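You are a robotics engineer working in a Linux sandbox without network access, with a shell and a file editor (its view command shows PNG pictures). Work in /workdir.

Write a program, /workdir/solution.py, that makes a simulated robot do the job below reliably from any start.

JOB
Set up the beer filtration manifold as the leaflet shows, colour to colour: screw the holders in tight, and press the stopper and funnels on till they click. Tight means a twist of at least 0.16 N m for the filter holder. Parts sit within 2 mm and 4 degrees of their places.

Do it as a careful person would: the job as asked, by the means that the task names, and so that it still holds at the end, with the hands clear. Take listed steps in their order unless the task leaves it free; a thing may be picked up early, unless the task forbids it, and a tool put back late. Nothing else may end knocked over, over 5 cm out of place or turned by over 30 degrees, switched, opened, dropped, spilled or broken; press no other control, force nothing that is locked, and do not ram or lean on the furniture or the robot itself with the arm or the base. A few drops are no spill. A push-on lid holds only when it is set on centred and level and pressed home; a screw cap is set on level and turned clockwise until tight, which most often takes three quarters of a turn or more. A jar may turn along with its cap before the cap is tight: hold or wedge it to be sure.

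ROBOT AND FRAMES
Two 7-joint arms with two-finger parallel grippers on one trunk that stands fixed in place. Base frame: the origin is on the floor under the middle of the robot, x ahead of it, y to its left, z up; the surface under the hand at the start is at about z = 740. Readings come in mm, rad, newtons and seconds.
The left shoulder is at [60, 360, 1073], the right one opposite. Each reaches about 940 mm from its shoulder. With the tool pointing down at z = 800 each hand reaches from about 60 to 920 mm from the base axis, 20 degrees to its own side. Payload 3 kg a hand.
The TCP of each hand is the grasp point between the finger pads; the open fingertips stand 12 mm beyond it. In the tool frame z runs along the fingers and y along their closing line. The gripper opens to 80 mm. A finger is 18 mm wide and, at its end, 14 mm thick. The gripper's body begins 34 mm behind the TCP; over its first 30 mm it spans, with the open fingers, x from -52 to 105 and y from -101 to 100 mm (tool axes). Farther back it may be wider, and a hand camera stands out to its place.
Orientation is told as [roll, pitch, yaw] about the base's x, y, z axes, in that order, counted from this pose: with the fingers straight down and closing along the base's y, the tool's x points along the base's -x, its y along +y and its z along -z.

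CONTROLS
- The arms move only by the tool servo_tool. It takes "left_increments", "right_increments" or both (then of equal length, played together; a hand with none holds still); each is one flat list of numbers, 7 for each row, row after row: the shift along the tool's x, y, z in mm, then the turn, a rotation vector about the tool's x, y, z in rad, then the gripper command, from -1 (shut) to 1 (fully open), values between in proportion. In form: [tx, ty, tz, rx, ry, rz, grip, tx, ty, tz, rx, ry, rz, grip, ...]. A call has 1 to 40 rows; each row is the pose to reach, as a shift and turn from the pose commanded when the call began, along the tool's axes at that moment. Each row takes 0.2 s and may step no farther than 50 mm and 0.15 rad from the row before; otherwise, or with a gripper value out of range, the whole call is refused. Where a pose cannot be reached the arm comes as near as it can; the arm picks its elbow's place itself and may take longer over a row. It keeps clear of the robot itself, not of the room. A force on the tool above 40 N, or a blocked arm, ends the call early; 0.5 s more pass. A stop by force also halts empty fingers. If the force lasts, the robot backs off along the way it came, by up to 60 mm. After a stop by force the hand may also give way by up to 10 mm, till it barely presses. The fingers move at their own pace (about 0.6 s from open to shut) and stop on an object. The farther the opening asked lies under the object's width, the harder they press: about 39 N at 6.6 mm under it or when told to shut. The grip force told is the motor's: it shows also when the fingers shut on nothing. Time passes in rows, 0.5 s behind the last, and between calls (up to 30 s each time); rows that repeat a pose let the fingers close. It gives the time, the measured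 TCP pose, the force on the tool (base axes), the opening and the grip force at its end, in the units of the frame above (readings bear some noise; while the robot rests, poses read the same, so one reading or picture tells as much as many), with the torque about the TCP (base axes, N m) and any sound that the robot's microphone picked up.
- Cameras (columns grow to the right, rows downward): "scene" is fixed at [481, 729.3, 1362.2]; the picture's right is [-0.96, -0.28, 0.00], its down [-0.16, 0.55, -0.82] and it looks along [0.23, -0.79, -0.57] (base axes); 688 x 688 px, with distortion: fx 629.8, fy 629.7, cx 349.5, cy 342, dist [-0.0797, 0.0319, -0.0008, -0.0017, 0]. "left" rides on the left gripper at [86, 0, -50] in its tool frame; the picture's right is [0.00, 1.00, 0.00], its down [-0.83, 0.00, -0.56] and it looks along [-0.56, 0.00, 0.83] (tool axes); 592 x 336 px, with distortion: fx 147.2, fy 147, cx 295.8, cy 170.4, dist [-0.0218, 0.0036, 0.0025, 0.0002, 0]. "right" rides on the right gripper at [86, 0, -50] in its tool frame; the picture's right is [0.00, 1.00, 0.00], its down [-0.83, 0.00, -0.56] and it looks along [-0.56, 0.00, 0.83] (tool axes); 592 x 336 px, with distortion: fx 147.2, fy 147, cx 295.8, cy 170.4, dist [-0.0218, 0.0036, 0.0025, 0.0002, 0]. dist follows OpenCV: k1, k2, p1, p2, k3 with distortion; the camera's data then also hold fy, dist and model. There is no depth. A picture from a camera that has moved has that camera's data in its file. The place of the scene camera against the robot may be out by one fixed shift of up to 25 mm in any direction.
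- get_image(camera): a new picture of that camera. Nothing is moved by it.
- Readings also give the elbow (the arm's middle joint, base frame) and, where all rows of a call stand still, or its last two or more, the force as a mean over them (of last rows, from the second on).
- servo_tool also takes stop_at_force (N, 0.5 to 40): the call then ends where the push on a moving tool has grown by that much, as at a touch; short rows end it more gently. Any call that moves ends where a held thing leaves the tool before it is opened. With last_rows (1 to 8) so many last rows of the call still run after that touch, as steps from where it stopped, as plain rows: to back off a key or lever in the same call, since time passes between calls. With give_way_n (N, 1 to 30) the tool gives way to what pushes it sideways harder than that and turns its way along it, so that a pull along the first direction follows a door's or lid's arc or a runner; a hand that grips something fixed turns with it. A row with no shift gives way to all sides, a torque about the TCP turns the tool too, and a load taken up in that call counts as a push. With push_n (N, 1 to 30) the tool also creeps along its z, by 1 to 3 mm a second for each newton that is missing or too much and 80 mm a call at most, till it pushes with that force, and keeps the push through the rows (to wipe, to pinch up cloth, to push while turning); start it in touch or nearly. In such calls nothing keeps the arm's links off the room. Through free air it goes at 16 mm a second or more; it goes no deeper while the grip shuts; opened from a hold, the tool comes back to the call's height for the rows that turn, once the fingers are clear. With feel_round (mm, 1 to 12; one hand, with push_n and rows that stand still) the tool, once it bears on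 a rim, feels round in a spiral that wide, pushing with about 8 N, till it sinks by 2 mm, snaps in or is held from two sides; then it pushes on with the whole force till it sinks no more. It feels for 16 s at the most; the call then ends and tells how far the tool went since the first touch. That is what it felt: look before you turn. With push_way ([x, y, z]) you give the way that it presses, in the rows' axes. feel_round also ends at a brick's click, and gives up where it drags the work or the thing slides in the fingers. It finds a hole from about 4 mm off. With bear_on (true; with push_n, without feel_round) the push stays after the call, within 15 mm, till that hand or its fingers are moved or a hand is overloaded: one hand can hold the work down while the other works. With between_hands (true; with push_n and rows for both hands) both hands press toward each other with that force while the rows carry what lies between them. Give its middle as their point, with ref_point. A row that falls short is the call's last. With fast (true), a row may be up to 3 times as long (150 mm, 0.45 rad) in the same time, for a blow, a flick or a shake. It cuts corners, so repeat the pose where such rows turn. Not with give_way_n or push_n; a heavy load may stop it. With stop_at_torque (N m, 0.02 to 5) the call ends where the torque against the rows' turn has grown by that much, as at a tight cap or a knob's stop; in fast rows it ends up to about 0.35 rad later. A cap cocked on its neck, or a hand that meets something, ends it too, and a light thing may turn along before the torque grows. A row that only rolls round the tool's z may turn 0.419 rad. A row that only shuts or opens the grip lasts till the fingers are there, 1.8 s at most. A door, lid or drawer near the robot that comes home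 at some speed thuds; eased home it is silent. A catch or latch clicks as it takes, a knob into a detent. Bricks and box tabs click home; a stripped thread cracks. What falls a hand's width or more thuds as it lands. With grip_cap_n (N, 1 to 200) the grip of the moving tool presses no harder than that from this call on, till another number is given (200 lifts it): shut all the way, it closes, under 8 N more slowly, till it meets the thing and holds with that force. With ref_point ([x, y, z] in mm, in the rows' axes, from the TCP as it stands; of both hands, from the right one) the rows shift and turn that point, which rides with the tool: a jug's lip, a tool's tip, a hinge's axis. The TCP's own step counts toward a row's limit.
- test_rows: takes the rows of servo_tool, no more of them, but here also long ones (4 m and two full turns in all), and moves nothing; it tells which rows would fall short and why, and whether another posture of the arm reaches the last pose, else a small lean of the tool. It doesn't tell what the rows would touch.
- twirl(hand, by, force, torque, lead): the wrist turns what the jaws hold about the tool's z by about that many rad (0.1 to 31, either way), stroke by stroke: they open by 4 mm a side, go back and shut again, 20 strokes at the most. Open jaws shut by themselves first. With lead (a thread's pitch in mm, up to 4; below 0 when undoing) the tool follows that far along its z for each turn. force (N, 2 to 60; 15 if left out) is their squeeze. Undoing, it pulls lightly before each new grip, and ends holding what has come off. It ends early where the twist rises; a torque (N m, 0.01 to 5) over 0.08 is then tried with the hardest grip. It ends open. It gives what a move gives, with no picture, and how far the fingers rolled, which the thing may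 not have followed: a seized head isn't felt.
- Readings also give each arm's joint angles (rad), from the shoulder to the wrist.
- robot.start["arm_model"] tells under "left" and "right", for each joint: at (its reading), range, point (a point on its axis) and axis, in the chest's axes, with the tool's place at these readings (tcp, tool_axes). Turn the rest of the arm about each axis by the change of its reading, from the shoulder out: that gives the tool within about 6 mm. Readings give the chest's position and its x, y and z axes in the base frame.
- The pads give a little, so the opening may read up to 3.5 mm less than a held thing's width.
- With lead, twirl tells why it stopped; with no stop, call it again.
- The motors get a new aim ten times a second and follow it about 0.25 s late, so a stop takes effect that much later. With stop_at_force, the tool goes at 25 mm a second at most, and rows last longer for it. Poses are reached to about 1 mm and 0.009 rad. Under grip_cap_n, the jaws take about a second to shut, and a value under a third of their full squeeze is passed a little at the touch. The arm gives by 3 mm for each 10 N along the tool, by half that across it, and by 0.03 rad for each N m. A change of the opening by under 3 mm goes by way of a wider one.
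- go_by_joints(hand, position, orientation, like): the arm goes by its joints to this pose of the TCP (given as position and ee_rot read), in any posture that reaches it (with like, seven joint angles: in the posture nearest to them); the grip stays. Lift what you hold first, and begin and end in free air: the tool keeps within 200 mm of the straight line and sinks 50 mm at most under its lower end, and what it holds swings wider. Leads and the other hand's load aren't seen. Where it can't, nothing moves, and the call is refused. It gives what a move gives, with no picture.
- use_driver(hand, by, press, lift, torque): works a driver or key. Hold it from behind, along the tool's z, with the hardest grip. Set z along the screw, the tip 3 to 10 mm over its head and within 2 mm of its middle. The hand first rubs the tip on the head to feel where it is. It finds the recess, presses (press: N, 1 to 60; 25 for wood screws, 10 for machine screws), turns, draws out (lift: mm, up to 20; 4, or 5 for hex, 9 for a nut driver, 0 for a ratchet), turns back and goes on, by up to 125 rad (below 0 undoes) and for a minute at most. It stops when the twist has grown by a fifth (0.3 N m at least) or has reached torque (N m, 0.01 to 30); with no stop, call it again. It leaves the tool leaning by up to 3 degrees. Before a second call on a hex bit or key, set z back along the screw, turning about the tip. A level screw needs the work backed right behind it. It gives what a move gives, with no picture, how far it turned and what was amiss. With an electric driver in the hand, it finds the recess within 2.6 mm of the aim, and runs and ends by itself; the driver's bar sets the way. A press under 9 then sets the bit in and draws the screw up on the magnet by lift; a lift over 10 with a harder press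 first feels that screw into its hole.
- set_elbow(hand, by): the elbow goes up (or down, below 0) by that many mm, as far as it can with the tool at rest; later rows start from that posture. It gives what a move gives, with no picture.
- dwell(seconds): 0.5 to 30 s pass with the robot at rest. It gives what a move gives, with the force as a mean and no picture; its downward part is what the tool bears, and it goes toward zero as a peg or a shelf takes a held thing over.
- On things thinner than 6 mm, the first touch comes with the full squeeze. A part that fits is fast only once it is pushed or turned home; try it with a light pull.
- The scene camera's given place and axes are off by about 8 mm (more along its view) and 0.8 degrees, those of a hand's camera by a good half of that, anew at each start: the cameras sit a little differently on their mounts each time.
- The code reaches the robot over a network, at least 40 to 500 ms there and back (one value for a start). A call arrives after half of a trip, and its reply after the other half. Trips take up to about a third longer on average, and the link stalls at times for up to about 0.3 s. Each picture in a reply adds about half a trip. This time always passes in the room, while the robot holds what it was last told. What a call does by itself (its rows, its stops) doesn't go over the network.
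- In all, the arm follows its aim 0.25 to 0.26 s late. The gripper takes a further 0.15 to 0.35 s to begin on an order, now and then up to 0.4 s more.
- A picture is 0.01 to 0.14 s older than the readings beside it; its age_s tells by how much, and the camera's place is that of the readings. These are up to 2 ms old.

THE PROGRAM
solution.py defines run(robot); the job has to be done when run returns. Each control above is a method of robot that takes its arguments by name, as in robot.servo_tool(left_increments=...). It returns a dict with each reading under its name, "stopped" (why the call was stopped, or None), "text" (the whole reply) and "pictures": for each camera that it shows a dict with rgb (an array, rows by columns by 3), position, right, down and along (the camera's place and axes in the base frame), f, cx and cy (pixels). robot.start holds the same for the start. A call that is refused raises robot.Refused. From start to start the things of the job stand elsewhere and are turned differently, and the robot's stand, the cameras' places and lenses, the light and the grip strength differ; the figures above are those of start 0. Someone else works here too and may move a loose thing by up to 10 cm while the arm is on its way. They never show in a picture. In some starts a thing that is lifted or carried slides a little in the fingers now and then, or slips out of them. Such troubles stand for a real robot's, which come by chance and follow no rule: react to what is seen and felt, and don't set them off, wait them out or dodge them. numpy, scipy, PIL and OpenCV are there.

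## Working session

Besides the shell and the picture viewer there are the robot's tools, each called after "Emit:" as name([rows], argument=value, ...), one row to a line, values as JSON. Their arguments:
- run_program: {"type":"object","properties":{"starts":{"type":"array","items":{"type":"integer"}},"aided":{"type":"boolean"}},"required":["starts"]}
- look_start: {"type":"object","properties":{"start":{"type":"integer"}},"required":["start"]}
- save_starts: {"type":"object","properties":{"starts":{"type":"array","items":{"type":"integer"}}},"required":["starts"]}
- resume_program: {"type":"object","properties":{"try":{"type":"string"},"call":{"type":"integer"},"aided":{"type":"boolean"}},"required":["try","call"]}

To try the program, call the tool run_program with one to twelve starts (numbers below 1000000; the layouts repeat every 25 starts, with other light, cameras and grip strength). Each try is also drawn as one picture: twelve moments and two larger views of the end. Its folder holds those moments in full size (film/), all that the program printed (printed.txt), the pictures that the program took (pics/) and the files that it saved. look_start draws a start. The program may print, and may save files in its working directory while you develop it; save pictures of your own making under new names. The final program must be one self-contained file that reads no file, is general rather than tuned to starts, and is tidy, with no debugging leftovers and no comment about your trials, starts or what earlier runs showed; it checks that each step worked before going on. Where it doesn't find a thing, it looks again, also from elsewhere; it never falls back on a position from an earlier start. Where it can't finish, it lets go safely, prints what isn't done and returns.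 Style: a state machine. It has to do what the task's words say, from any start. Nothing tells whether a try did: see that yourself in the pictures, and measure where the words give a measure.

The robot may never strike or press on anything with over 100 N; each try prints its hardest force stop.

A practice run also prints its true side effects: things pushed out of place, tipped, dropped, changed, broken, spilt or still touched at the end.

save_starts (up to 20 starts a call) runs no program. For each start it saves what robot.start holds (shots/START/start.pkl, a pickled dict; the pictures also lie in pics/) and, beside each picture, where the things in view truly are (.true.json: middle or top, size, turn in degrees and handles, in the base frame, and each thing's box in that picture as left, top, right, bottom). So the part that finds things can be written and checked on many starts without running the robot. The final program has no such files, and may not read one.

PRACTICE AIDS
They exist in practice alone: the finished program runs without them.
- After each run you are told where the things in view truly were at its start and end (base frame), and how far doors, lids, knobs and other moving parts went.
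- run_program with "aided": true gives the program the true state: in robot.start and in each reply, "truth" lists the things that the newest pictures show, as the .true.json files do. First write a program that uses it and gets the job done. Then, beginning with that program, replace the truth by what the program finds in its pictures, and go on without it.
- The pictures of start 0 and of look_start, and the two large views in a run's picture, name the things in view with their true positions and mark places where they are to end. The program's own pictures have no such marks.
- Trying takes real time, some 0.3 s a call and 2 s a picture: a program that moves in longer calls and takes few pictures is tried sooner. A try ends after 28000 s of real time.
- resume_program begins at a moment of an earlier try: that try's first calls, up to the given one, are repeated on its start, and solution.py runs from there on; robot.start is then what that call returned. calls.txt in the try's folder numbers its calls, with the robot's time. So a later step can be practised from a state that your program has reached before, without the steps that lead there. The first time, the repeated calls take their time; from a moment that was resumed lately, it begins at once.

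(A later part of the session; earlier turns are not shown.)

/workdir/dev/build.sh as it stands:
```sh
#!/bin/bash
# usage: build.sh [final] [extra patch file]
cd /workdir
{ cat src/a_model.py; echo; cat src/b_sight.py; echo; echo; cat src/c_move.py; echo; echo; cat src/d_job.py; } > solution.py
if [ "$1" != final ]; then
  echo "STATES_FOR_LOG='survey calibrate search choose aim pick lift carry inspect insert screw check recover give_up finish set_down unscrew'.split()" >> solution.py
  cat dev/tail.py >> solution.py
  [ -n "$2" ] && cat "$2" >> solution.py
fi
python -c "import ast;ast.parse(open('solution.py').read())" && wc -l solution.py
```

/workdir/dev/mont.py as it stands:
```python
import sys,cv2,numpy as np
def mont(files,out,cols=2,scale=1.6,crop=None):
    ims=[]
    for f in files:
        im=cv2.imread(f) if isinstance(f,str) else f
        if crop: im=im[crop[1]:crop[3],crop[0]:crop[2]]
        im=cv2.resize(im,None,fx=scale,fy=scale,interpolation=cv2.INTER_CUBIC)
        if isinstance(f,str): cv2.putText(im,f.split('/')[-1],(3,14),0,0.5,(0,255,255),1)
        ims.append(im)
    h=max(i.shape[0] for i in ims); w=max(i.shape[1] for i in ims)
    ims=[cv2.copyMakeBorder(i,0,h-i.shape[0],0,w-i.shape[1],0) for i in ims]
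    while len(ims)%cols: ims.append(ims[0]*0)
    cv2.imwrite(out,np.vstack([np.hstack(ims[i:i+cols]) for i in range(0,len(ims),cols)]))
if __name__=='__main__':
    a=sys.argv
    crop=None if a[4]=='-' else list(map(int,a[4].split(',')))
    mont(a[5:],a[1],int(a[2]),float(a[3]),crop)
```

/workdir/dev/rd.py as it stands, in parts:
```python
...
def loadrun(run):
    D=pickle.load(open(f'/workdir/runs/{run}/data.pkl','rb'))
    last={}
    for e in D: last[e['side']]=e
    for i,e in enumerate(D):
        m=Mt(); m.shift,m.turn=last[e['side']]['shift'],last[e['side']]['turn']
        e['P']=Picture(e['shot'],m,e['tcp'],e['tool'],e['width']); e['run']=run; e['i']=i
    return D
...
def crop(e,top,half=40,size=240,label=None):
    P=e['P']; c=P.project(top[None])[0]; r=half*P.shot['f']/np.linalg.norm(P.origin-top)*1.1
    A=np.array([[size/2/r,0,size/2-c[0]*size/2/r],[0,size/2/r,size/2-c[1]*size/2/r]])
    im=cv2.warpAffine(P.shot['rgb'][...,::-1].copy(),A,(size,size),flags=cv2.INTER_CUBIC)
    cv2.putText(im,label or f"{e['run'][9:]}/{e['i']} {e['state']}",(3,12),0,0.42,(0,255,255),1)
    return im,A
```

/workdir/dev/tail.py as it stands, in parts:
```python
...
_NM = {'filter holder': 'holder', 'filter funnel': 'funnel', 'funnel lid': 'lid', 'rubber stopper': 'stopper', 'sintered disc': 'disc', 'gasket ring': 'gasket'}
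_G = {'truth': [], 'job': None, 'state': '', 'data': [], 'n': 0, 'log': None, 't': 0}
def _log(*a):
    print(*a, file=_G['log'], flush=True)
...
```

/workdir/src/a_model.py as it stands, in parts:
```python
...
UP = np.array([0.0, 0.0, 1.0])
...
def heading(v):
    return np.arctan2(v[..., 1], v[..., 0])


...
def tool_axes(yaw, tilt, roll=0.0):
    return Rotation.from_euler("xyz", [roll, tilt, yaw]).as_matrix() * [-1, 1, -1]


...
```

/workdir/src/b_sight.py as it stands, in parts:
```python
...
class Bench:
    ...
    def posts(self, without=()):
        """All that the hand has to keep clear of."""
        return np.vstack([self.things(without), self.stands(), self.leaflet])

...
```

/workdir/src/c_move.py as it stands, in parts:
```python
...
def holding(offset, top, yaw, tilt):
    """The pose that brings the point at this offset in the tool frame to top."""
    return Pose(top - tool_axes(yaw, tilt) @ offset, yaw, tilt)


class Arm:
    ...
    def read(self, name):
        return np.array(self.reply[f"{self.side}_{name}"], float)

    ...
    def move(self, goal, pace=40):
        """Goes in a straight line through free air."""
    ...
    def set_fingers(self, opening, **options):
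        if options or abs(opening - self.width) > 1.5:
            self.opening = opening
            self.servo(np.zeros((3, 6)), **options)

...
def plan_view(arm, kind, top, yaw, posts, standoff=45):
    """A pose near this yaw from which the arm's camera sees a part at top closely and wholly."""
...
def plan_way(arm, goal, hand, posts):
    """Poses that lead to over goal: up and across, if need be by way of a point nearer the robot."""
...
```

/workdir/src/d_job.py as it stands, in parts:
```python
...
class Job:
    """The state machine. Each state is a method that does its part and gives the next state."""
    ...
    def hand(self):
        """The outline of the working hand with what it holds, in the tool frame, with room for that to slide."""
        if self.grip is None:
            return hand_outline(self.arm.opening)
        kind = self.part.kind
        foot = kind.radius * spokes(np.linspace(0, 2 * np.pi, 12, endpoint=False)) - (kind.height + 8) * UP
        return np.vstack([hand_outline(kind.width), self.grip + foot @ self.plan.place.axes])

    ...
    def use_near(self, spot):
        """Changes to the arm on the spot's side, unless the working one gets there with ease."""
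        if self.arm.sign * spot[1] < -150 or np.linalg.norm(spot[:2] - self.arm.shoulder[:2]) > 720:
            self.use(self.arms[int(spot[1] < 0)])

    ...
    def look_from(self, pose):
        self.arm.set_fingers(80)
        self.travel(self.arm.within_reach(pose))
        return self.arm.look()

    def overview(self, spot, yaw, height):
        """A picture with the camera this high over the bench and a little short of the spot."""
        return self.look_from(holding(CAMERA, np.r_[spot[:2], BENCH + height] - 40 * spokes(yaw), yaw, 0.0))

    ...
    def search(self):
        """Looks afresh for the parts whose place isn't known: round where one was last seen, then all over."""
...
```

```bash
cd /workdir && for f in runs/01[1-7]*/log.txt; do if grep -q "held thing left" $f; then echo "== $f"; grep -B3 "held thing left" $f | grep -v '!!' | cut -c1-200 | sed 's/r\[.*\] F/F/'; fi; done | head -70
```

```text
== runs/013_start9/log.txt
      #124 picture 25
   held red holder: slid(tool) [ 0.3 -0.4  0. ] tilt 0
[carry] t256 #124 red holder red left
      #125 t259 servo l n12  p[594.2 160.6 878.2] F[-0.3 -0.4  1.4] w0.0 stopped in row 10 (left hand): the held thing left the tool; the commanded pose is now the measured one 
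--
      #280 picture 49
   held disc: slid(tool) [ 0.5  0.4 -0.5] tilt 0
[carry] t537 #280 disc red right
      #281 t539 servo r n11  p[ 623.4 -306.4  834. ] F[0.1 0.1 0.9] w17.7 stopped in row 8 (right hand): the held thing left the tool; the commanded pose is now the measured on
== runs/014_start11/log.txt
   held gasket: slid(tool) [ 0.3 -0.4  0. ] tilt 0
[carry] t546 #279 gasket red right
      #280 t550 servo r n12  p[ 672.8 -276.8  885.3] F[-0.1  0.1 -0.5] w43.4  
      #281 t552 servo r n10  p[ 663.3 -190.7  885.8] F[-0.6  0.6  0.3] w31.6 stopped in row 8 (right hand): the held thing left the tool; the commanded pose is now the measure
   SLID gasket [-41.7 -36.2 120. ] tilt 166 tooltilt 0.00
== runs/014_start12/log.txt
   held disc: slid(tool) [ 0.6  0.1 -0.5] tilt 0
[carry] t423 #198 disc blue right
      #199 t427 servo r n12  p[ 617.2 -301.9  884.4] F[ 0.1  0.7 -0.5] w33.8  
      #200 t429 servo r n16  p[ 594.3 -131.8  885.4] F[-0.7  1.7 -0.2] w19.1 stopped in row 8 (right hand): the held thing left the tool; the commanded pose is now the measure
   SLID disc [  7.5 -87.8 116.2] tilt 0 tooltilt -0.00
== runs/014_start16/log.txt
      #86 picture 20
   held blue holder: slid(tool) [ 0.3 -0.3  0. ] tilt 0
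[carry] t142 #86 blue holder blue left
      #87 t144 servo l n11  p[640.9 329.3 848.5] F[0.4 0.1 0.4] w0.0 stopped in row 8 (left hand): the held thing left the tool; the commanded pose is now the measured one 
   SLID blue holder [-0.2  2.5 59. ] tilt 0 tooltilt 0.00
== runs/014_start21/log.txt
      #115 picture 25
   held red holder: slid(tool) [0.4 0.4 0. ] tilt 0
[carry] t237 #115 red holder red left
      #116 t241 servo l n12  p[531.2 219.7 905.4] F[-0.2 -0.8 -0.7] w0.1 stopped in row 12 (left hand): the held thing left the tool; the commanded pose is now the measured one 
   SLID red holder [ -0.6   1.3 116.3] tilt 0 tooltilt 0.00
== runs/017_start10/log.txt
      #331 t796 servo l n8 {'stop_at_force': 10} p[523.3 314.  843. ] F[-0.8  0.5 -1.7] w53.2  
[carry] t796 #331 blue funnel blue left
      #332 t798 servo l n7  p[523.5 314.  945. ] F[-0.1  0.3 -0.2] w53.2  
      #333 t800 servo l n10  p[645.5 156.4 944. ] F[-0.2  0.1 -1.1] w0.0 stopped in row 9 (left hand): the held thing left the tool ['heard: thud']
   SLID blue funnel [ 20.8  48.9 141.8] tilt 91 tooltilt 0.00
```

```bash
cd /workdir && cat > dev/p_fall.py <<'E'
# dev patch: drop every part somewhere on its way and photograph it (data gathering)
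_rng = np.random.default_rng(int(time.time() * 1000) % 100000)
def _carry(self):
    arm, part = self.arm, self.part
    _, yaw, tilt = self.plan.place
    goal = holding(self.grip, self.plan.goal + (part.kind.entry + 14) * UP, yaw, tilt)
    way = plan_way(arm, goal, self.hand(), self.bench.posts())
    arm.move(way[0])
    u = _rng.uniform(0.0, 0.9)
    a, b = arm.pose, way[-1]
    d = (b.position - a.position); L = np.linalg.norm(d)
    n = max(2, int(u * L / 35) + 1); axes = tool_axes(*arm.angles)
    before = [t['centre'] for t in _G['truth'] if _NM.get(t['name']) == part.kind.name]
    rows = []
    for k in range(1, n + 4):
        s = min(1, k / n * u + 0.0) if k <= n else min(1, u + (k - n) * 35 / L)
        g = -1 if k <= n - 2 else (part.kind.width + 8) / 40 - 1
        rows += [*(s * d @ axes), 0, 0, 0, g]
    arm.reply = self.robot.servo_tool(**{arm.side + '_increments': [float(v) for v in rows]})
    arm.opening = part.kind.width + 8; self.grip = None
    spot = a.position + u * d
    self.robot.dwell(seconds=3)
    arm.set_fingers(80)
    pic = self.overview(spot, heading(spot - arm.shoulder), 240)
    others = [p.top for p in self.bench.parts if p.kind is part.kind and p is not part]
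    c = [t for t in _G['truth'] if _NM.get(t['name']) == part.kind.name and all(np.linalg.norm(np.array(t['centre'][:2]) - o[:2]) > 12 for o in others)]
    self.steps.pop(0)
    if not c:
        _log('   FALL', part, 'lost'); part.top = np.r_[0, 0, 700.]; part.port = 'x'; return self.choose
    t = c[0]; top = np.array(t['centre'], float)
    _log(f"   FALL {part} from {spot} to {top} moved {np.linalg.norm((top - spot)[:2]):.0f} tilt {t['tilt']} yaw {t['yaw']} rel {top[:2] - self.bench.middle} pic {len(_G['data']) - 1}")
    part.top = top + 28 * UP; part.port = 'x'
    _G['state'] = 'fall'
    self.use_near(top)
    ahead = heading(top - self.arm.shoulder)
    for turn in (0.9, -0.9, -2.7):
        try:
            self.look_from(plan_view(self.arm, part.kind, top + 10 * UP, ahead + turn * self.arm.sign, self.bench.posts(), 65))
        except Trouble as e: _log('   !! view', e)
    return self.choose
_carry.__name__ = 'carry'; Job.carry = _carry
Job.shut_in = lambda self: []
_choose0 = Job.choose
def _choose(self):
    try: return _choose0(self)
    except Stuck:
        self.steps.pop(0); return self.choose
_choose.__name__ = 'choose'; Job.choose = _choose
E
dev/build.sh dev dev/p_fall.py
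```

```text
1312 solution.py
```

Emit:
run_program(starts=[1,2,3,4,6,7], aided=true)

```text
start 1: the program ran to its end; ended at 828 s after 425 calls; force stops 0; side effects: filt holder red on the floor; picture: runs/018_start1/film.png
truly, at the start (base frame, mm): sintered disc middle [452.0, -185.0, 757.0], turned -88.0 degrees; gasket ring middle [382.0, -187.0, 755.0], turned -88.0 degrees; funnel lid middle [275.0, 22.0, 752.0], turned 62.0 degrees; sintered disc middle [455.0, -268.0, 757.0], turned -88.0 degrees; gasket ring middle [385.0, -271.0, 755.0], turned -88.0 degrees; funnel lid middle [293.0, -172.0, 752.0], turned 18.0 degrees; filter holder middle [471.0, 382.0, 769.0], turned -68.0 degrees; filter funnel middle [396.0, 147.0, 779.0], turned 144.0 degrees; filter holder middle [505.0, 298.0, 769.0], turned -68.0 degrees; filter funnel middle [378.0, 276.0, 779.0], turned -27.0 degrees; rubber stopper middle [411.0, -79.0, 755.0], turned -127.0 degrees; drying board middle [418.0, -228.0, 746.0], turned -88.0 degrees; socket block middle [488.0, 340.0, 752.0], turned -68.0 degrees; manifold leaflet middle [769.0, 154.0, 873.0], turned -84.0 degrees
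truly, at the end (base frame, mm): sintered disc middle [485.0, -125.0, 744.0], turned -99.0 degrees; gasket ring middle [383.0, -185.0, 755.0], turned -88.0 degrees; sintered disc middle [493.0, -170.0, 751.0], turned -96.0 degrees; gasket ring middle [386.0, -267.0, 755.0], turned -88.0 degrees; funnel lid middle [293.0, -172.0, 752.0], turned 18.0 degrees; filter holder middle [620.0, 270.0, 763.0], turned -145.0 degrees; filter funnel middle [435.0, 120.0, 768.0], turned 82.0 degrees; filter funnel middle [348.0, 164.0, 768.0], turned -15.0 degrees; rubber stopper middle [437.0, -49.0, 755.0], turned -127.0 degrees; socket block middle [487.0, 341.0, 752.0], turned -68.0 degrees; drying board middle [418.0, -228.0, 746.0], turned -88.0 degrees
carry: the right arm was stopped: stopped in row 6 (right hand): the held thing left the tool; the commanded pose is now the measured one
carry: the left arm was stopped: stopped in row 7 (left hand): the held thing left the tool; the commanded pose is now the measured one
inspect: the red funnel can't be made out
inspect: the red funnel can't be made out
not found: red funnel
Not done: funnel at the red port, lid at the blue port, lid at the red port

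start 2: the program ran to its end; ended at 822 s after 403 calls; force stops 0; side effects: filt holder blue on the floor; filt funnel blue on the floor; picture: runs/018_start2/film.png
truly, at the start (base frame, mm): sintered disc middle [830.0, -245.0, 757.0], turned -121.0 degrees; gasket ring middle [770.0, -209.0, 755.0], turned -121.0 degrees; funnel lid middle [600.0, 114.0, 752.0], turned -101.0 degrees; sintered disc middle [786.0, -317.0, 757.0], turned -121.0 degrees; gasket ring middle [726.0, -280.0, 755.0], turned -121.0 degrees; funnel lid middle [514.0, -241.0, 752.0], turned -65.0 degrees; filter holder middle [673.0, 408.0, 769.0], turned -69.0 degrees; filter funnel middle [496.0, 3.0, 779.0], turned 57.0 degrees; filter holder middle [705.0, 324.0, 769.0], turned -69.0 degrees; filter funnel middle [752.0, -3.0, 779.0], turned -54.0 degrees; rubber stopper middle [444.0, 81.0, 755.0], turned 97.0 degrees; socket block middle [689.0, 366.0, 752.0], turned -69.0 degrees; drying board middle [778.0, -263.0, 746.0], turned -121.0 degrees; air filter middle [515.0, 645.0, 769.0], turned -90.0 degrees; stirrer motor middle [630.0, 670.0, 778.0], turned -90.0 degrees; sparger tube middle [735.0, 695.0, 829.0], turned -90.0 degrees
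truly, at the end (base frame, mm): sintered disc middle [720.0, -117.0, 744.0], turned -138.0 degrees; gasket ring middle [785.0, -91.0, 742.0], turned -52.0 degrees; funnel lid middle [620.0, 123.0, 752.0], turned -94.0 degrees; sintered disc middle [696.0, 16.0, 744.0], turned -122.0 degrees; gasket ring middle [706.0, -159.0, 742.0], turned -122.0 degrees; funnel lid middle [568.0, -96.0, 752.0], turned -68.0 degrees; filter funnel middle [88.0, 516.0, 28.0], turned 45.0 degrees; filter holder middle [829.0, 213.0, 761.0], turned -34.0 degrees; filter funnel middle [735.0, -20.0, 779.0], turned 52.0 degrees; rubber stopper middle [600.0, 54.0, 755.0], turned 97.0 degrees; hose plug middle [456.0, -658.0, 748.0], turned 0.0 degrees; air filter middle [515.0, 700.0, 769.0], turned -90.0 degrees; socket block middle [689.0, 366.0, 752.0], turned -69.0 degrees; hose plug middle [516.0, -698.0, 748.0], turned 0.0 degrees; stirrer motor middle [630.0, 670.0, 778.0], turned -90.0 degrees; spacer sleeve middle [515.0, 745.0, 762.0], turned -90.0 degrees
The manifold is set up.

start 3: the program ran to its end; ended at 732 s after 416 calls; force stops 0; side effects: none; picture: runs/018_start3/film.png
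truly, at the start (base frame, mm): sintered disc middle [738.0, -247.0, 757.0], turned -123.0 degrees; gasket ring middle [679.0, -209.0, 755.0], turned -123.0 degrees; funnel lid middle [313.0, -51.0, 752.0], turned 147.0 degrees; sintered disc middle [692.0, -318.0, 757.0], turned -123.0 degrees; gasket ring middle [633.0, -280.0, 755.0], turned -123.0 degrees; funnel lid middle [464.0, -264.0, 752.0], turned -163.0 degrees; filter holder middle [662.0, 343.0, 769.0], turned -106.0 degrees; filter funnel middle [459.0, 360.0, 779.0], turned 19.0 degrees; filter holder middle [637.0, 257.0, 769.0], turned -106.0 degrees; filter funnel middle [623.0, -52.0, 779.0], turned -55.0 degrees; rubber stopper middle [668.0, 151.0, 755.0], turned -21.0 degrees; drying board middle [685.0, -264.0, 746.0], turned -123.0 degrees; socket block middle [650.0, 300.0, 752.0], turned -106.0 degrees
truly, at the end (base frame, mm): sintered disc middle [717.0, -219.0, 756.0], turned -118.0 degrees; gasket ring middle [671.0, -201.0, 755.0], turned -123.0 degrees; funnel lid middle [459.0, -35.0, 752.0], turned 137.0 degrees; sintered disc middle [629.0, -100.0, 744.0], turned -123.0 degrees; gasket ring middle [621.0, -213.0, 747.0], turned -123.0 degrees; funnel lid middle [446.0, -90.0, 752.0], turned -160.0 degrees; filter holder middle [499.0, 377.0, 763.0], turned -8.0 degrees; filter funnel middle [498.0, 290.0, 779.0], turned 19.0 degrees; filter holder middle [647.0, 65.0, 763.0], turned -85.0 degrees; filter funnel middle [738.0, 13.0, 767.0], turned 175.0 degrees; rubber stopper middle [645.0, 130.0, 755.0], turned -21.0 degrees; air filter middle [415.0, 645.0, 769.0], turned -90.0 degrees; stirrer motor middle [530.0, 670.0, 778.0], turned -90.0 degrees; hose plug middle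 [356.0, -658.0, 748.0], turned 0.0 degrees; air filter middle [415.0, 700.0, 769.0], turned -90.0 degrees; socket block middle [649.0, 299.0, 752.0], turned -106.0 degrees
The manifold is set up.

start 4: the program ran to its end; ended at 767 s after 410 calls; force stops 0; side effects: none; picture: runs/018_start4/film.png
truly, at the start (base frame, mm): sintered disc middle [715.0, -195.0, 757.0], turned -82.0 degrees; gasket ring middle [646.0, -205.0, 755.0], turned -82.0 degrees; funnel lid middle [522.0, -104.0, 752.0], turned 71.0 degrees; sintered disc middle [727.0, -279.0, 757.0], turned -82.0 degrees; gasket ring middle [658.0, -288.0, 755.0], turned -82.0 degrees; funnel lid middle [406.0, -165.0, 752.0], turned -112.0 degrees; filter holder middle [559.0, 302.0, 769.0], turned -122.0 degrees; filter funnel middle [673.0, 127.0, 779.0], turned -4.0 degrees; filter holder middle [511.0, 226.0, 769.0], turned -122.0 degrees; filter funnel middle [476.0, 12.0, 779.0], turned 7.0 degrees; rubber stopper middle [444.0, -62.0, 755.0], turned -104.0 degrees; socket block middle [535.0, 264.0, 752.0], turned -122.0 degrees; drying board middle [687.0, -242.0, 746.0], turned -82.0 degrees
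truly, at the end (base frame, mm): sintered disc middle [717.0, -128.0, 744.0], turned -57.0 degrees; gasket ring middle [645.0, -194.0, 755.0], turned -80.0 degrees; funnel lid middle [555.0, -99.0, 752.0], turned 77.0 degrees; sintered disc middle [722.0, -254.0, 753.0], turned -82.0 degrees; gasket ring middle [783.0, 16.0, 742.0], turned -61.0 degrees; funnel lid middle [442.0, -37.0, 754.0], turned -130.0 degrees; filter holder middle [554.0, 307.0, 778.0], turned -124.0 degrees; filter funnel middle [745.0, 144.0, 768.0], turned -116.0 degrees; filter holder middle [560.0, 112.0, 763.0], turned -122.0 degrees; filter funnel middle [478.0, 42.0, 768.0], turned -154.0 degrees; rubber stopper middle [440.0, -88.0, 755.0], turned 6.0 degrees; hose plug middle [406.0, -608.0, 748.0], turned 0.0 degrees; socket block middle [535.0, 264.0, 752.0], turned -122.0 degrees; hose plug middle [466.0, -648.0, 748.0], turned 0.0 degrees; air filter middle [465.0, 695.0, 769.0], turned -90.0 degrees; stirrer motor middle [580.0, 720.0, 778.0], turned -90.0 degrees
The manifold is set up.

start 6: the program ran to its end; ended at 789 s after 399 calls; force stops 2, the hardest at 51 N; side effects: none; picture: runs/018_start6/film.png
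truly, at the start (base frame, mm): sintered disc middle [506.0, -278.0, 757.0], turned -77.0 degrees; gasket ring middle [437.0, -294.0, 755.0], turned -77.0 degrees; funnel lid middle [448.0, -532.0, 752.0], turned -147.0 degrees; sintered disc middle [524.0, -360.0, 757.0], turned -77.0 degrees; gasket ring middle [456.0, -375.0, 755.0], turned -77.0 degrees; funnel lid middle [467.0, -97.0, 752.0], turned 159.0 degrees; filter holder middle [640.0, 203.0, 769.0], turned -106.0 degrees; filter funnel middle [348.0, 167.0, 779.0], turned -150.0 degrees; filter holder middle [615.0, 117.0, 769.0], turned -106.0 degrees; filter funnel middle [677.0, 306.0, 779.0], turned -78.0 degrees; rubber stopper middle [355.0, -18.0, 755.0], turned 145.0 degrees; socket block middle [627.0, 160.0, 752.0], turned -106.0 degrees; drying board middle [481.0, -327.0, 746.0], turned -77.0 degrees; manifold leaflet middle [748.0, -177.0, 873.0], turned -78.0 degrees
truly, at the end (base frame, mm): sintered disc middle [591.0, -184.0, 758.0], turned 17.0 degrees; gasket ring middle [442.0, -233.0, 746.0], turned -67.0 degrees; funnel lid middle [474.0, -369.0, 765.0], turned -165.0 degrees; gasket ring middle [445.0, -161.0, 742.0], turned 51.0 degrees; funnel lid middle [302.0, -123.0, 752.0], turned 162.0 degrees; filter holder middle [531.0, 515.0, 763.0], turned 75.0 degrees; filter funnel middle [351.0, 101.0, 768.0], turned -103.0 degrees; filter holder middle [611.0, 100.0, 787.0], turned -105.0 degrees; filter funnel middle [642.0, 264.0, 780.0], turned 38.0 degrees; rubber stopper middle [362.0, -20.0, 755.0], turned 145.0 degrees; air filter middle [365.0, 545.0, 769.0], turned -90.0 degrees; stirrer motor middle [480.0, 570.0, 778.0], turned -90.0 degrees; sparger tube middle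 [591.0, 595.0, 829.0], turned -31.0 degrees; drying board middle [481.0, -327.0, 746.0], turned -77.0 degrees; air filter middle [365.0, 600.0, 769.0], turned -90.0 degrees; temperature probe middle [589.0, 644.0, 829.0], turned -87.0 degrees
The manifold is set up.

start 7: the program ran to its end; ended at 733 s after 349 calls; force stops 0; side effects: none; picture: runs/018_start7/film.png
truly, at the start (base frame, mm): sintered disc middle [627.0, -288.0, 757.0], turned -81.0 degrees; gasket ring middle [558.0, -299.0, 755.0], turned -81.0 degrees; funnel lid middle [507.0, -10.0, 752.0], turned 169.0 degrees; sintered disc middle [640.0, -371.0, 757.0], turned -81.0 degrees; gasket ring middle [571.0, -382.0, 755.0], turned -81.0 degrees; funnel lid middle [417.0, -377.0, 752.0], turned 38.0 degrees; filter holder middle [652.0, 292.0, 769.0], turned -70.0 degrees; filter funnel middle [398.0, 337.0, 779.0], turned 88.0 degrees; filter holder middle [683.0, 207.0, 769.0], turned -70.0 degrees; filter funnel middle [676.0, -24.0, 779.0], turned -104.0 degrees; rubber stopper middle [417.0, -78.0, 755.0], turned 138.0 degrees; socket block middle [667.0, 250.0, 752.0], turned -70.0 degrees; drying board middle [599.0, -335.0, 746.0], turned -81.0 degrees; manifold leaflet middle [870.0, -53.0, 873.0], turned -83.0 degrees
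truly, at the end (base frame, mm): sintered disc middle [625.0, -201.0, 744.0], turned -179.0 degrees; gasket ring middle [561.0, -287.0, 755.0], turned -81.0 degrees; funnel lid middle [513.0, -16.0, 752.0], turned 169.0 degrees; sintered disc middle [769.0, -185.0, 744.0], turned 110.0 degrees; gasket ring middle [984.0, 606.0, 742.0], turned -18.0 degrees; funnel lid middle [421.0, -368.0, 752.0], turned 36.0 degrees; filter holder middle [649.0, 276.0, 787.0], turned -70.0 degrees; filter funnel middle [501.0, 217.0, 779.0], turned 88.0 degrees; filter holder middle [643.0, -23.0, 829.0], turned -65.0 degrees; filter funnel middle [677.0, -24.0, 779.0], turned -103.0 degrees; rubber stopper middle [433.0, -72.0, 755.0], turned 138.0 degrees; air filter middle [465.0, 595.0, 769.0], turned -90.0 degrees; air filter middle [465.0, 650.0, 769.0], turned -90.0 degrees; drying board middle [599.0, -335.0, 746.0], turned -81.0 degrees; stirrer motor middle [580.0, 620.0, 778.0], turned -90.0 degrees; spacer sleeve middle [465.0, 695.0, 762.0], turned -90.0 degrees
The manifold is set up.
```

```bash
cd /workdir && grep -h FALL runs/018*/log.txt | awk '{$1="";print}' | sed 's/from \[[^]]*\] //' | sort -k1,2 -s | cut -c1-120 | sed 's/^ \(red\|blue\) //;s/^ //' | sort; grep -h "held thing left" -B1 runs/018_start1/log.txt | cut -c1-200; grep -B3 -A1 -E "40 N|above" runs/018_start6/log.txt | cut -c1-220
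```

```text
disc to [ 485. -125. 744.] moved 14 tilt 180 yaw -99.0 rel [ -24.9 -164.9] pic 48
disc to [ 493. -170. 751.] moved 25 tilt 27 yaw -96.0 rel [ -16.9 -209.9] pic 42
disc to [ 591. -184. 758.] moved 82 tilt 90 yaw 17.0 rel [ 81. -124.1] pic 39
disc to [ 625. -201. 744.] moved 40 tilt 180 yaw -179.0 rel [ 15.2 -191. ] pic 44
disc to [ 629. -100. 744.] moved 9 tilt 0 yaw -123.0 rel [ 68.9 -139.9] pic 38
disc to [ 717. -128. 744.] moved 117 tilt 0 yaw -57.0 rel [ 107. -218.1] pic 44
disc to [ 717. -219. 756.] moved 7 tilt 23 yaw -118.0 rel [ 156.9 -258.9] pic 44
disc to [ 720. -117. 744.] moved 39 tilt 180 yaw -138.0 rel [ 60.1 -157.1] pic 41
disc to [ 722. -254. 753.] moved 33 tilt 13 yaw -82.0 rel [ 112. -344.1] pic 38
disc to [ 769. -185. 744.] moved 162 tilt 0 yaw 110.0 rel [ 159.2 -175. ] pic 38
disc to [ 861. -854. 746.] moved 866 tilt 172 yaw -14.0 rel [ 351. -794.1] pic 36
disc to [696. 16. 744.] moved 12 tilt 0 yaw -122.0 rel [ 36.1 -24.1] pic 35
funnel to [ 88. 516. 28.] moved 667 tilt 91 yaw 45.0 rel [-571.9 475.9] pic 59
funnel to [351. 101. 768.] moved 119 tilt 91 yaw -103.0 rel [-159. 160.9] pic 57
funnel to [435. 120. 768.] moved 46 tilt 91 yaw 82.0 rel [-74.9 80.1] pic 66
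funnel to [478. 42. 768.] moved 108 tilt 91 yaw -154.0 rel [-132. -48.1] pic 68
funnel to [498. 290. 779.] moved 33 tilt 0 yaw 19.0 rel [-62.1 250.1] pic 62
funnel to [501. 217. 779.] moved 66 tilt 0 yaw 88.0 rel [-108.8 227. ] pic 59
funnel to [642. 264. 780.] moved 172 tilt 114 yaw 38.0 rel [132. 323.9] pic 63
funnel to [735. -20. 779.] moved 34 tilt 0 yaw 52.0 rel [ 75.1 -60.1] pic 62
funnel to [738. 13. 767.] moved 148 tilt 91 yaw 175.0 rel [177.9 -26.9] pic 68
funnel to [745. 144. 768.] moved 96 tilt 91 yaw -116.0 rel [135. 53.9] pic 62
gasket to [ 383. -185. 755.] moved 6 tilt 0 yaw -88.0 rel [-126.9 -224.9] pic 60
gasket to [ 386. -267. 755.] moved 11 tilt 0 yaw -88.0 rel [-123.9 -306.9] pic 54
gasket to [ 442. -233. 746.] moved 27 tilt 8 yaw -67.0 rel [ -68. -173.1] pic 51
gasket to [ 445. -161. 742.] moved 124 tilt 0 yaw 51.0 rel [ -65. -101.1] pic 45
gasket to [ 561. -287. 755.] moved 3 tilt 17 yaw -81.0 rel [ -48.8 -277. ] pic 53
gasket to [ 621. -213. 747.] moved 6 tilt 10 yaw -123.0 rel [ 60.9 -252.9] pic 50
gasket to [ 645. -194. 755.] moved 17 tilt 17 yaw -80.0 rel [ 35. -284.1] pic 56
gasket to [ 671. -201. 755.] moved 7 tilt 0 yaw -123.0 rel [ 110.9 -240.9] pic 56
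gasket to [ 706. -159. 742.] moved 31 tilt 0 yaw -122.0 rel [ 46.1 -199.1] pic 47
gasket to [783. 16. 742.] moved 171 tilt 0 yaw -61.0 rel [173. -74.1] pic 50
gasket to [785. -91. 742.] moved 113 tilt 180 yaw -52.0 rel [ 125.1 -131.1] pic 53
gasket to [984. 606. 742.] moved 695 tilt 180 yaw -18.0 rel [374.2 616. ] pic 50
holder to [ 746. 1400. 23.] moved 1338 tilt 90 yaw -125.0 rel [ 236.1 1360.1] pic 26
holder to [-647. 741. 23.] moved 1382 tilt 90 yaw -61.0 rel [-1306.9 700.9] pic 20
holder to [496. 378. 763.] moved 170 tilt 90 yaw -8.0 rel [-64.1 338.1] pic 20
holder to [531. 515. 763.] moved 446 tilt 90 yaw 75.0 rel [ 21. 574.9] pic 20
holder to [554. 307. 778.] moved 27 tilt 31 yaw -124.0 rel [-56. 216.9] pic 20
holder to [560. 112. 763.] moved 17 tilt 0 yaw -122.0 rel [-50. 21.9] pic 26
holder to [611. 100. 787.] moved 8 tilt 0 yaw -105.0 rel [101. 159.9] pic 24
holder to [620. 270. 763.] moved 139 tilt 90 yaw -145.0 rel [110.1 230.1] pic 20
holder to [643. -23. 829.] moved 22 tilt 27 yaw -65.0 rel [ 33.2 -13. ] pic 26
holder to [647. 65. 763.] moved 56 tilt 180 yaw -85.0 rel [86.9 25.1] pic 26
holder to [649. 276. 787.] moved 15 tilt 0 yaw -70.0 rel [ 39.2 286. ] pic 20
holder to [829. 213. 761.] moved 240 tilt 59 yaw -34.0 rel [169.1 172.9] pic 23
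lid to [ 302. -123. 752.] moved 186 tilt 0 yaw 162.0 rel [-208. -63.1] pic 75
lid to [ 421. -368. 752.] moved 11 tilt 0 yaw 36.0 rel [-188.8 -358. ] pic 65
lid to [ 474. -369. 765.] moved 46 tilt 0 yaw -165.0 rel [ -36. -309.1] pic 69
lid to [446. -88. 752.] moved 71 tilt 0 yaw -159.0 rel [-114.1 -127.9] pic 74
lid to [459. -35. 752.] moved 19 tilt 0 yaw 137.0 rel [-101.1 -74.9] pic 80
lid to [513. -16. 752.] moved 15 tilt 0 yaw 169.0 rel [-96.8 -6. ] pic 71
lid to [524. -89. 752.] moved 11 tilt 0 yaw 71.0 rel [ -86. -179.1] pic 74
lid to [555. -99. 752.] moved 41 tilt 0 yaw 77.0 rel [ -55. -189.1] pic 80
lid to [620. 123. 752.] moved 192 tilt 0 yaw -94.0 rel [-39.9 82.9] pic 68
stopper to [362. -20. 755.] moved 37 tilt 0 yaw 145.0 rel [-148. 39.9] pic 30
stopper to [433. -72. 755.] moved 10 tilt 0 yaw 138.0 rel [-176.8 -62. ] pic 32
stopper to [437. -49. 755.] moved 31 tilt 0 yaw -127.0 rel [-72.9 -88.9] pic 29
stopper to [457. -74. 755.] moved 70 tilt 70 yaw -115.0 rel [-153. -164.1] pic 32
stopper to [600. 54. 755.] moved 36 tilt 0 yaw 97.0 rel [-59.9 13.9] pic 29
stopper to [645. 130. 755.] moved 10 tilt 0 yaw -21.0 rel [84.9 90.1] pic 32
      #152 t293 servo r n8 {'stop_at_force': 10} p[ 455.7 -268.3  797.6] r[0.0, 0.0, 0.065] F[-0.5 -0.3 -0.4] w34.0  
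      #153 t296 servo r n6  p[ 455.5 -268.1  865.1] r[0.004, 0.0, 0.065] F[ 0.6 -1.   0.2] w16.0 stopped in row 6 (right hand): the held thing left the tool 
--
      #334 t656 servo l n8 {'stop_at_force': 10} p[377.5 276.3 843.1] r[0.005, 0.003, -0.096] F[ 0.   0.4 -0.9] w52.4  
      #335 t659 servo l n7  p[377.  276.1 925. ] r[-0.004, -0.005, -0.096] F[-0.3 -0.1 -0.9] w0.1 stopped in row 7 (left hand): the held thing left the tool 
```

```bash
cd /workdir/dev && cat > f1.py <<'E'
from rd import *
import re
def falls():
    out=[]
    for f in sorted(glob.glob('/workdir/runs/*/log.txt')):
        L=[l for l in open(f) if 'FALL' in l and 'lost' not in l]
        if not L: continue
        run=f.split('/')[-2]; D=loadrun(run)
        for l in L:
            m=re.search(r'FALL (?:(red|blue) )?(\w+) from \[(.*?)\] to \[(.*?)\] moved \d+ tilt (\d+) yaw (\S+) .* pic (\d+)',l)
            i=int(m[7]); views=[]
            for e in D[i+1:i+4]:
                if e['state']=='fall': views.append(e)
            out.append(dict(run=run,colour=m[1],kind=m[2],spot=np.array(m[3].split(),float),centre=np.array(m[4].split(),float),tilt=int(m[5]),yaw=float(m[6]),first=D[i],views=views))
    return out
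if __name__=='__main__':
    F=falls(); ims=[]
    for f in F:
        if f['kind'] in('holder','funnel','stopper') and f['tilt']>20 and len(f['views'])==3 and f['centre'][2]>700:
            for e in f['views']: ims.append(crop(e,f['centre'],55,150,f"{f['kind']} {f['tilt']}")[0])
    mont(ims,'a.png',9,1)
E
python f1.py
```

```text
(no output)
```

View /workdir/dev/a.png

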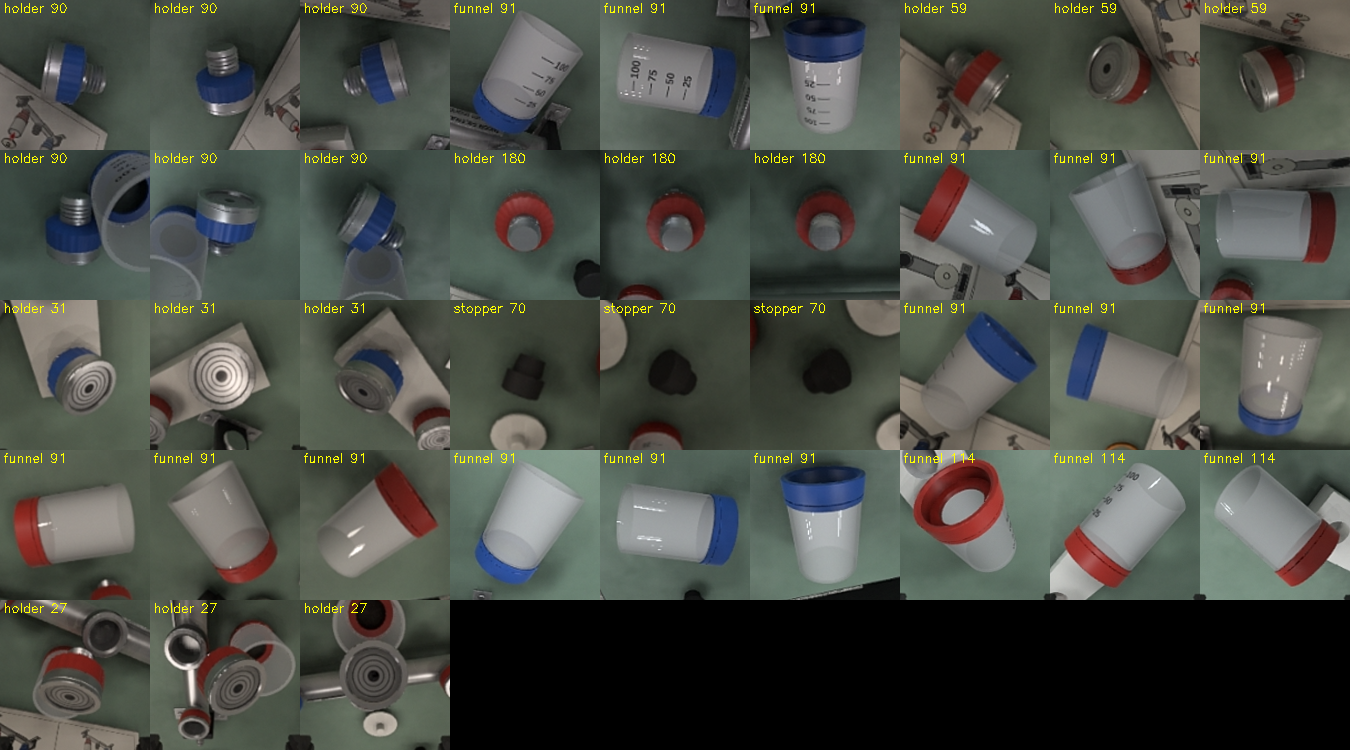

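```bash
cd /workdir && python - <<'E'
s=open('dev/p_fall.py').read()
s=s.replace("n = max(2, int(u * L / 35) + 1)","n = min(34, max(2, int(u * L / 10) + 1))").replace("(k - n) * 35 / L","(k - n) * 10 / L").replace("range(1, n + 4)","range(1, n + 5)")
open('dev/p_fall.py','w').write(s)
E
dev/build.sh dev dev/p_fall.py
```

```text
1312 solution.py
```

Emit:
run_program(starts=[11,12,14,15,16,18], aided=true)

```text
start 11: the program ran to its end; ended at 866 s after 466 calls; force stops 0; side effects: none; picture: runs/019_start11/film.png
truly, at the start (base frame, mm): sintered disc middle [740.0, -259.0, 757.0], turned -75.0 degrees; gasket ring middle [672.0, -277.0, 755.0], turned -75.0 degrees; funnel lid middle [613.0, -115.0, 752.0], turned 44.0 degrees; sintered disc middle [761.0, -340.0, 757.0], turned -75.0 degrees; gasket ring middle [693.0, -358.0, 755.0], turned -75.0 degrees; funnel lid middle [524.0, -411.0, 752.0], turned -148.0 degrees; filter holder middle [677.0, 317.0, 769.0], turned -60.0 degrees; filter funnel middle [740.0, -90.0, 779.0], turned 30.0 degrees; filter holder middle [721.0, 239.0, 769.0], turned -60.0 degrees; filter funnel middle [465.0, 339.0, 779.0], turned 83.0 degrees; rubber stopper middle [542.0, -301.0, 755.0], turned -97.0 degrees; socket block middle [699.0, 278.0, 752.0], turned -60.0 degrees; drying board middle [717.0, -308.0, 746.0], turned -75.0 degrees; air filter middle [515.0, 545.0, 769.0], turned -90.0 degrees; stirrer motor middle [630.0, 570.0, 778.0], turned -90.0 degrees
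truly, at the end (base frame, mm): gasket ring middle [688.0, -277.0, 755.0], turned 128.0 degrees; funnel lid middle [527.0, -115.0, 752.0], turned 19.0 degrees; funnel lid middle [584.0, -209.0, 752.0], turned -147.0 degrees; filter holder middle [663.0, 181.0, 763.0], turned 61.0 degrees; filter funnel middle [721.0, -37.0, 779.0], turned 42.0 degrees; filter funnel middle [488.0, 289.0, 779.0], turned 83.0 degrees; rubber stopper middle [541.0, -300.0, 755.0], turned -97.0 degrees; peg board middle [515.0, 670.0, 749.0], turned -90.0 degrees; socket block middle [699.0, 278.0, 752.0], turned -60.0 degrees; drying board middle [716.0, -310.0, 746.0], turned -76.0 degrees; hose plug middle [456.0, -758.0, 748.0], turned 0.0 degrees; probe rack middle [735.0, 670.0, 801.0], turned -90.0 degrees
carry: the right arm was stopped: stopped in row 6 (right hand): the held thing left the tool; the commanded pose is now the measured one
The manifold is set up.

start 12: the program ran to its end; ended at 757 s after 408 calls; force stops 0; side effects: filt gasket0 on the floor; picture: runs/019_start12/film.png
truly, at the start (base frame, mm): sintered disc middle [609.0, -219.0, 757.0], turned -85.0 degrees; gasket ring middle [540.0, -224.0, 755.0], turned -85.0 degrees; funnel lid middle [372.0, -358.0, 752.0], turned 153.0 degrees; sintered disc middle [616.0, -302.0, 757.0], turned -85.0 degrees; gasket ring middle [547.0, -308.0, 755.0], turned -85.0 degrees; funnel lid middle [496.0, 83.0, 752.0], turned 126.0 degrees; filter holder middle [669.0, 403.0, 769.0], turned -98.0 degrees; filter funnel middle [561.0, 273.0, 779.0], turned 69.0 degrees; filter holder middle [657.0, 314.0, 769.0], turned -98.0 degrees; filter funnel middle [429.0, 254.0, 779.0],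 turned -90.0 degrees; rubber stopper middle [394.0, 38.0, 755.0], turned 114.0 degrees; drying board middle [578.0, -263.0, 746.0], turned -85.0 degrees; socket block middle [663.0, 358.0, 752.0], turned -98.0 degrees; manifold leaflet middle [809.0, -87.0, 873.0], turned -79.0 degrees
truly, at the end (base frame, mm): sintered disc middle [592.0, -162.0, 744.0], turned 106.0 degrees; funnel lid middle [501.0, -15.0, 752.0], turned 152.0 degrees; sintered disc middle [685.0, 210.0, 744.0], turned -87.0 degrees; gasket ring middle [471.0, -161.0, 742.0], turned 154.0 degrees; funnel lid middle [512.0, 46.0, 752.0], turned 126.0 degrees; filter holder middle [658.0, 376.0, 787.0], turned -97.0 degrees; filter funnel middle [580.0, 354.0, 768.0], turned -8.0 degrees; filter holder middle [604.0, -28.0, 763.0], turned 83.0 degrees; filter funnel middle [395.0, 253.0, 768.0], turned -136.0 degrees; rubber stopper middle [455.0, 46.0, 755.0], turned 91.0 degrees; air filter middle [415.0, 645.0, 769.0], turned -90.0 degrees; stirrer motor middle [530.0, 670.0, 778.0], turned -90.0 degrees; drying board middle [578.0, -263.0, 746.0], turned -85.0 degrees; hose plug middle [356.0, -658.0, 748.0], turned 0.0 degrees; air filter middle [415.0, 700.0, 769.0], turned -90.0 degrees; socket block middle [662.0, 358.0, 752.0], turned -97.0 degrees
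The manifold is set up.

start 14: the program ran to its end; ended at 813 s after 451 calls; force stops 0; side effects: none; picture: runs/019_start14/film.png
truly, at the start (base frame, mm): sintered disc middle [588.0, -236.0, 757.0], turned -75.0 degrees; gasket ring middle [520.0, -254.0, 755.0], turned -75.0 degrees; funnel lid middle [417.0, -183.0, 752.0], turned 61.0 degrees; sintered disc middle [610.0, -317.0, 757.0], turned -75.0 degrees; gasket ring middle [542.0, -335.0, 755.0], turned -75.0 degrees; funnel lid middle [488.0, -17.0, 752.0], turned 2.0 degrees; filter holder middle [705.0, 350.0, 769.0], turned -82.0 degrees; filter funnel middle [421.0, 316.0, 779.0], turned -164.0 degrees; filter holder middle [717.0, 261.0, 769.0], turned -82.0 degrees; filter funnel middle [544.0, 258.0, 779.0], turned -168.0 degrees; rubber stopper middle [611.0, 357.0, 755.0], turned -175.0 degrees; manifold leaflet middle [839.0, -85.0, 873.0], turned -98.0 degrees; drying board middle [565.0, -285.0, 746.0], turned -75.0 degrees; socket block middle [711.0, 306.0, 752.0], turned -82.0 degrees
truly, at the end (base frame, mm): 
aim: the blue funnel isn't where it was
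pick: the fingers met something round the lid
The manifold is set up.

start 15: the program ran to its end; ended at 741 s after 411 calls; force stops 0; side effects: none; picture: runs/019_start15/film.png
truly, at the start (base frame, mm): sintered disc middle [628.0, -222.0, 757.0], turned -109.0 degrees; gasket ring middle [562.0, -199.0, 755.0], turned -109.0 degrees; funnel lid middle [556.0, -65.0, 752.0], turned 167.0 degrees; sintered disc middle [601.0, -302.0, 757.0], turned -109.0 degrees; gasket ring middle [535.0, -279.0, 755.0], turned -109.0 degrees; funnel lid middle [523.0, 105.0, 752.0], turned 176.0 degrees; filter holder middle [748.0, 428.0, 769.0], turned -68.0 degrees; filter funnel middle [424.0, 126.0, 779.0], turned -19.0 degrees; filter holder middle [781.0, 344.0, 769.0], turned -68.0 degrees; filter funnel middle [747.0, 158.0, 779.0], turned -75.0 degrees; rubber stopper middle [783.0, -43.0, 755.0], turned -72.0 degrees; drying board middle [581.0, -251.0, 746.0], turned -109.0 degrees
truly, at the end (base frame, mm): sintered disc middle [602.0, -124.0, 749.0], turned 158.0 degrees; gasket ring middle [610.0, -5.0, 742.0], turned -109.0 degrees; funnel lid middle [556.0, -65.0, 752.0], turned 167.0 degrees; sintered disc middle [595.0, -100.0, 744.0], turned -102.0 degrees; gasket ring middle [559.0, -226.0, 753.0], turned -110.0 degrees; funnel lid middle [523.0, 105.0, 752.0], turned 176.0 degrees; filter holder middle [736.0, 296.0, 763.0], turned 40.0 degrees; filter funnel middle [472.0, 206.0, 768.0], turned -30.0 degrees; filter holder middle [698.0, 101.0, 763.0], turned -11.0 degrees; filter funnel middle [759.0, 153.0, 779.0], turned -63.0 degrees; rubber stopper middle [708.0, 37.0, 755.0], turned -72.0 degrees; drying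 board middle [581.0, -251.0, 746.0], turned -109.0 degrees; air filter middle [515.0, 695.0, 769.0], turned -90.0 degrees; air filter middle [515.0, 750.0, 769.0], turned -90.0 degrees; stirrer motor middle [630.0, 720.0, 778.0], turned -90.0 degrees; manifold leaflet middle [948.0, 54.0, 873.0], turned -90.0 degrees
carry: the right arm was stopped: stopped in row 6 (right hand): the held thing left the tool; the commanded pose is now the measured one
carry: the left arm was stopped: stopped in row 7 (left hand): the held thing left the tool; the commanded pose is now the measured one
inspect: the blue funnel can't be made out
not found: blue funnel
Not done: funnel at the blue port, funnel at the red port, lid at the blue port, lid at the red port

start 16: the program ran to its end; ended at 722 s after 388 calls; force stops 0; side effects: none; picture: runs/019_start16/film.png
truly, at the start (base frame, mm): sintered disc middle [643.0, -236.0, 757.0], turned -79.0 degrees; gasket ring middle [574.0, -250.0, 755.0], turned -79.0 degrees; funnel lid middle [386.0, 92.0, 752.0], turned 66.0 degrees; sintered disc middle [659.0, -319.0, 757.0], turned -79.0 degrees; gasket ring middle [590.0, -333.0, 755.0], turned -79.0 degrees; funnel lid middle [501.0, 105.0, 752.0], turned -137.0 degrees; filter holder middle [642.0, 332.0, 769.0], turned -77.0 degrees; filter funnel middle [360.0, 328.0, 779.0], turned 162.0 degrees; filter holder middle [661.0, 244.0, 769.0], turned -77.0 degrees; filter funnel middle [660.0, 62.0, 779.0], turned -169.0 degrees; rubber stopper middle [671.0, -55.0, 755.0], turned 102.0 degrees; drying board middle [617.0, -285.0, 746.0], turned -79.0 degrees; socket block middle [651.0, 288.0, 752.0], turned -77.0 degrees; manifold leaflet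 middle [840.0, 12.0, 873.0], turned -87.0 degrees
truly, at the end (base frame, mm): sintered disc middle [599.0, -140.0, 744.0], turned -78.0 degrees; gasket ring middle [554.0, -168.0, 747.0], turned 50.0 degrees; funnel lid middle [401.0, 92.0, 752.0], turned 66.0 degrees; sintered disc middle [603.0, -59.0, 744.0], turned -78.0 degrees; gasket ring middle [585.0, -171.0, 747.0], turned -88.0 degrees; funnel lid middle [508.0, 82.0, 752.0], turned -136.0 degrees; filter holder middle [589.0, 205.0, 763.0], turned -72.0 degrees; filter funnel middle [360.0, 423.0, 768.0], turned -176.0 degrees; filter holder middle [661.0, 243.0, 769.0], turned -77.0 degrees; filter funnel middle [601.0, 10.0, 779.0], turned 159.0 degrees; rubber stopper middle [633.0, -21.0, 755.0], turned 103.0 degrees; air filter middle [415.0, 645.0, 769.0], turned -90.0 degrees; stirrer motor middle [530.0, 670.0, 778.0], turned -90.0 degrees; hose plug middle [356.0, -658.0, 748.0], turned 0.0 degrees; drying board middle [617.0, -285.0, 746.0], turned -79.0 degrees; air filter middle [415.0, 700.0, 769.0], turned -90.0 degrees
The manifold is set up.

start 18: the program ran to its end; ended at 765 s after 395 calls; force stops 0; side effects: none; picture: runs/019_start18/film.png
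truly, at the start (base frame, mm): sintered disc middle [597.0, -309.0, 757.0], turned -115.0 degrees; gasket ring middle [534.0, -280.0, 755.0], turned -115.0 degrees; funnel lid middle [473.0, -20.0, 752.0], turned -179.0 degrees; sintered disc middle [562.0, -385.0, 757.0], turned -115.0 degrees; gasket ring middle [498.0, -356.0, 755.0], turned -115.0 degrees; funnel lid middle [434.0, -109.0, 752.0], turned -151.0 degrees; filter holder middle [638.0, 374.0, 769.0], turned -77.0 degrees; filter funnel middle [406.0, 229.0, 779.0], turned 20.0 degrees; filter holder middle [659.0, 286.0, 769.0], turned -77.0 degrees; filter funnel middle [705.0, 143.0, 779.0], turned -45.0 degrees; rubber stopper middle [529.0, 178.0, 755.0], turned -16.0 degrees; drying board middle [548.0, -332.0, 746.0], turned -115.0 degrees; socket block middle [648.0, 330.0, 752.0], turned -77.0 degrees
truly, at the end (base frame, mm): sintered disc middle [600.0, -252.0, 747.0], turned -115.0 degrees; gasket ring middle [579.0, -162.0, 760.0], turned 98.0 degrees; funnel lid middle [602.0, -101.0, 824.0], turned -177.0 degrees; sintered disc middle [569.0, -326.0, 750.0], turned -116.0 degrees; gasket ring middle [552.0, 46.0, 742.0], turned -160.0 degrees; funnel lid middle [552.0, -15.0, 752.0], turned -148.0 degrees; filter holder middle [479.0, 86.0, 760.0], turned -67.0 degrees; filter funnel middle [557.0, 126.0, 781.0], turned -5.0 degrees; filter holder middle [791.0, 3.0, 763.0], turned -93.0 degrees; filter funnel middle [699.0, 133.0, 779.0], turned -45.0 degrees; rubber stopper middle [516.0, 105.0, 755.0], turned -159.0 degrees; air filter middle [465.0, 595.0, 769.0], turned -90.0 degrees; drying board middle [548.0, -332.0, 746.0], turned -115.0 degrees; air filter middle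 [465.0, 650.0, 769.0], turned -90.0 degrees; stirrer motor middle [580.0, 620.0, 778.0], turned -90.0 degrees; socket block middle [648.0, 330.0, 752.0], turned -77.0 degrees
The manifold is set up.
```

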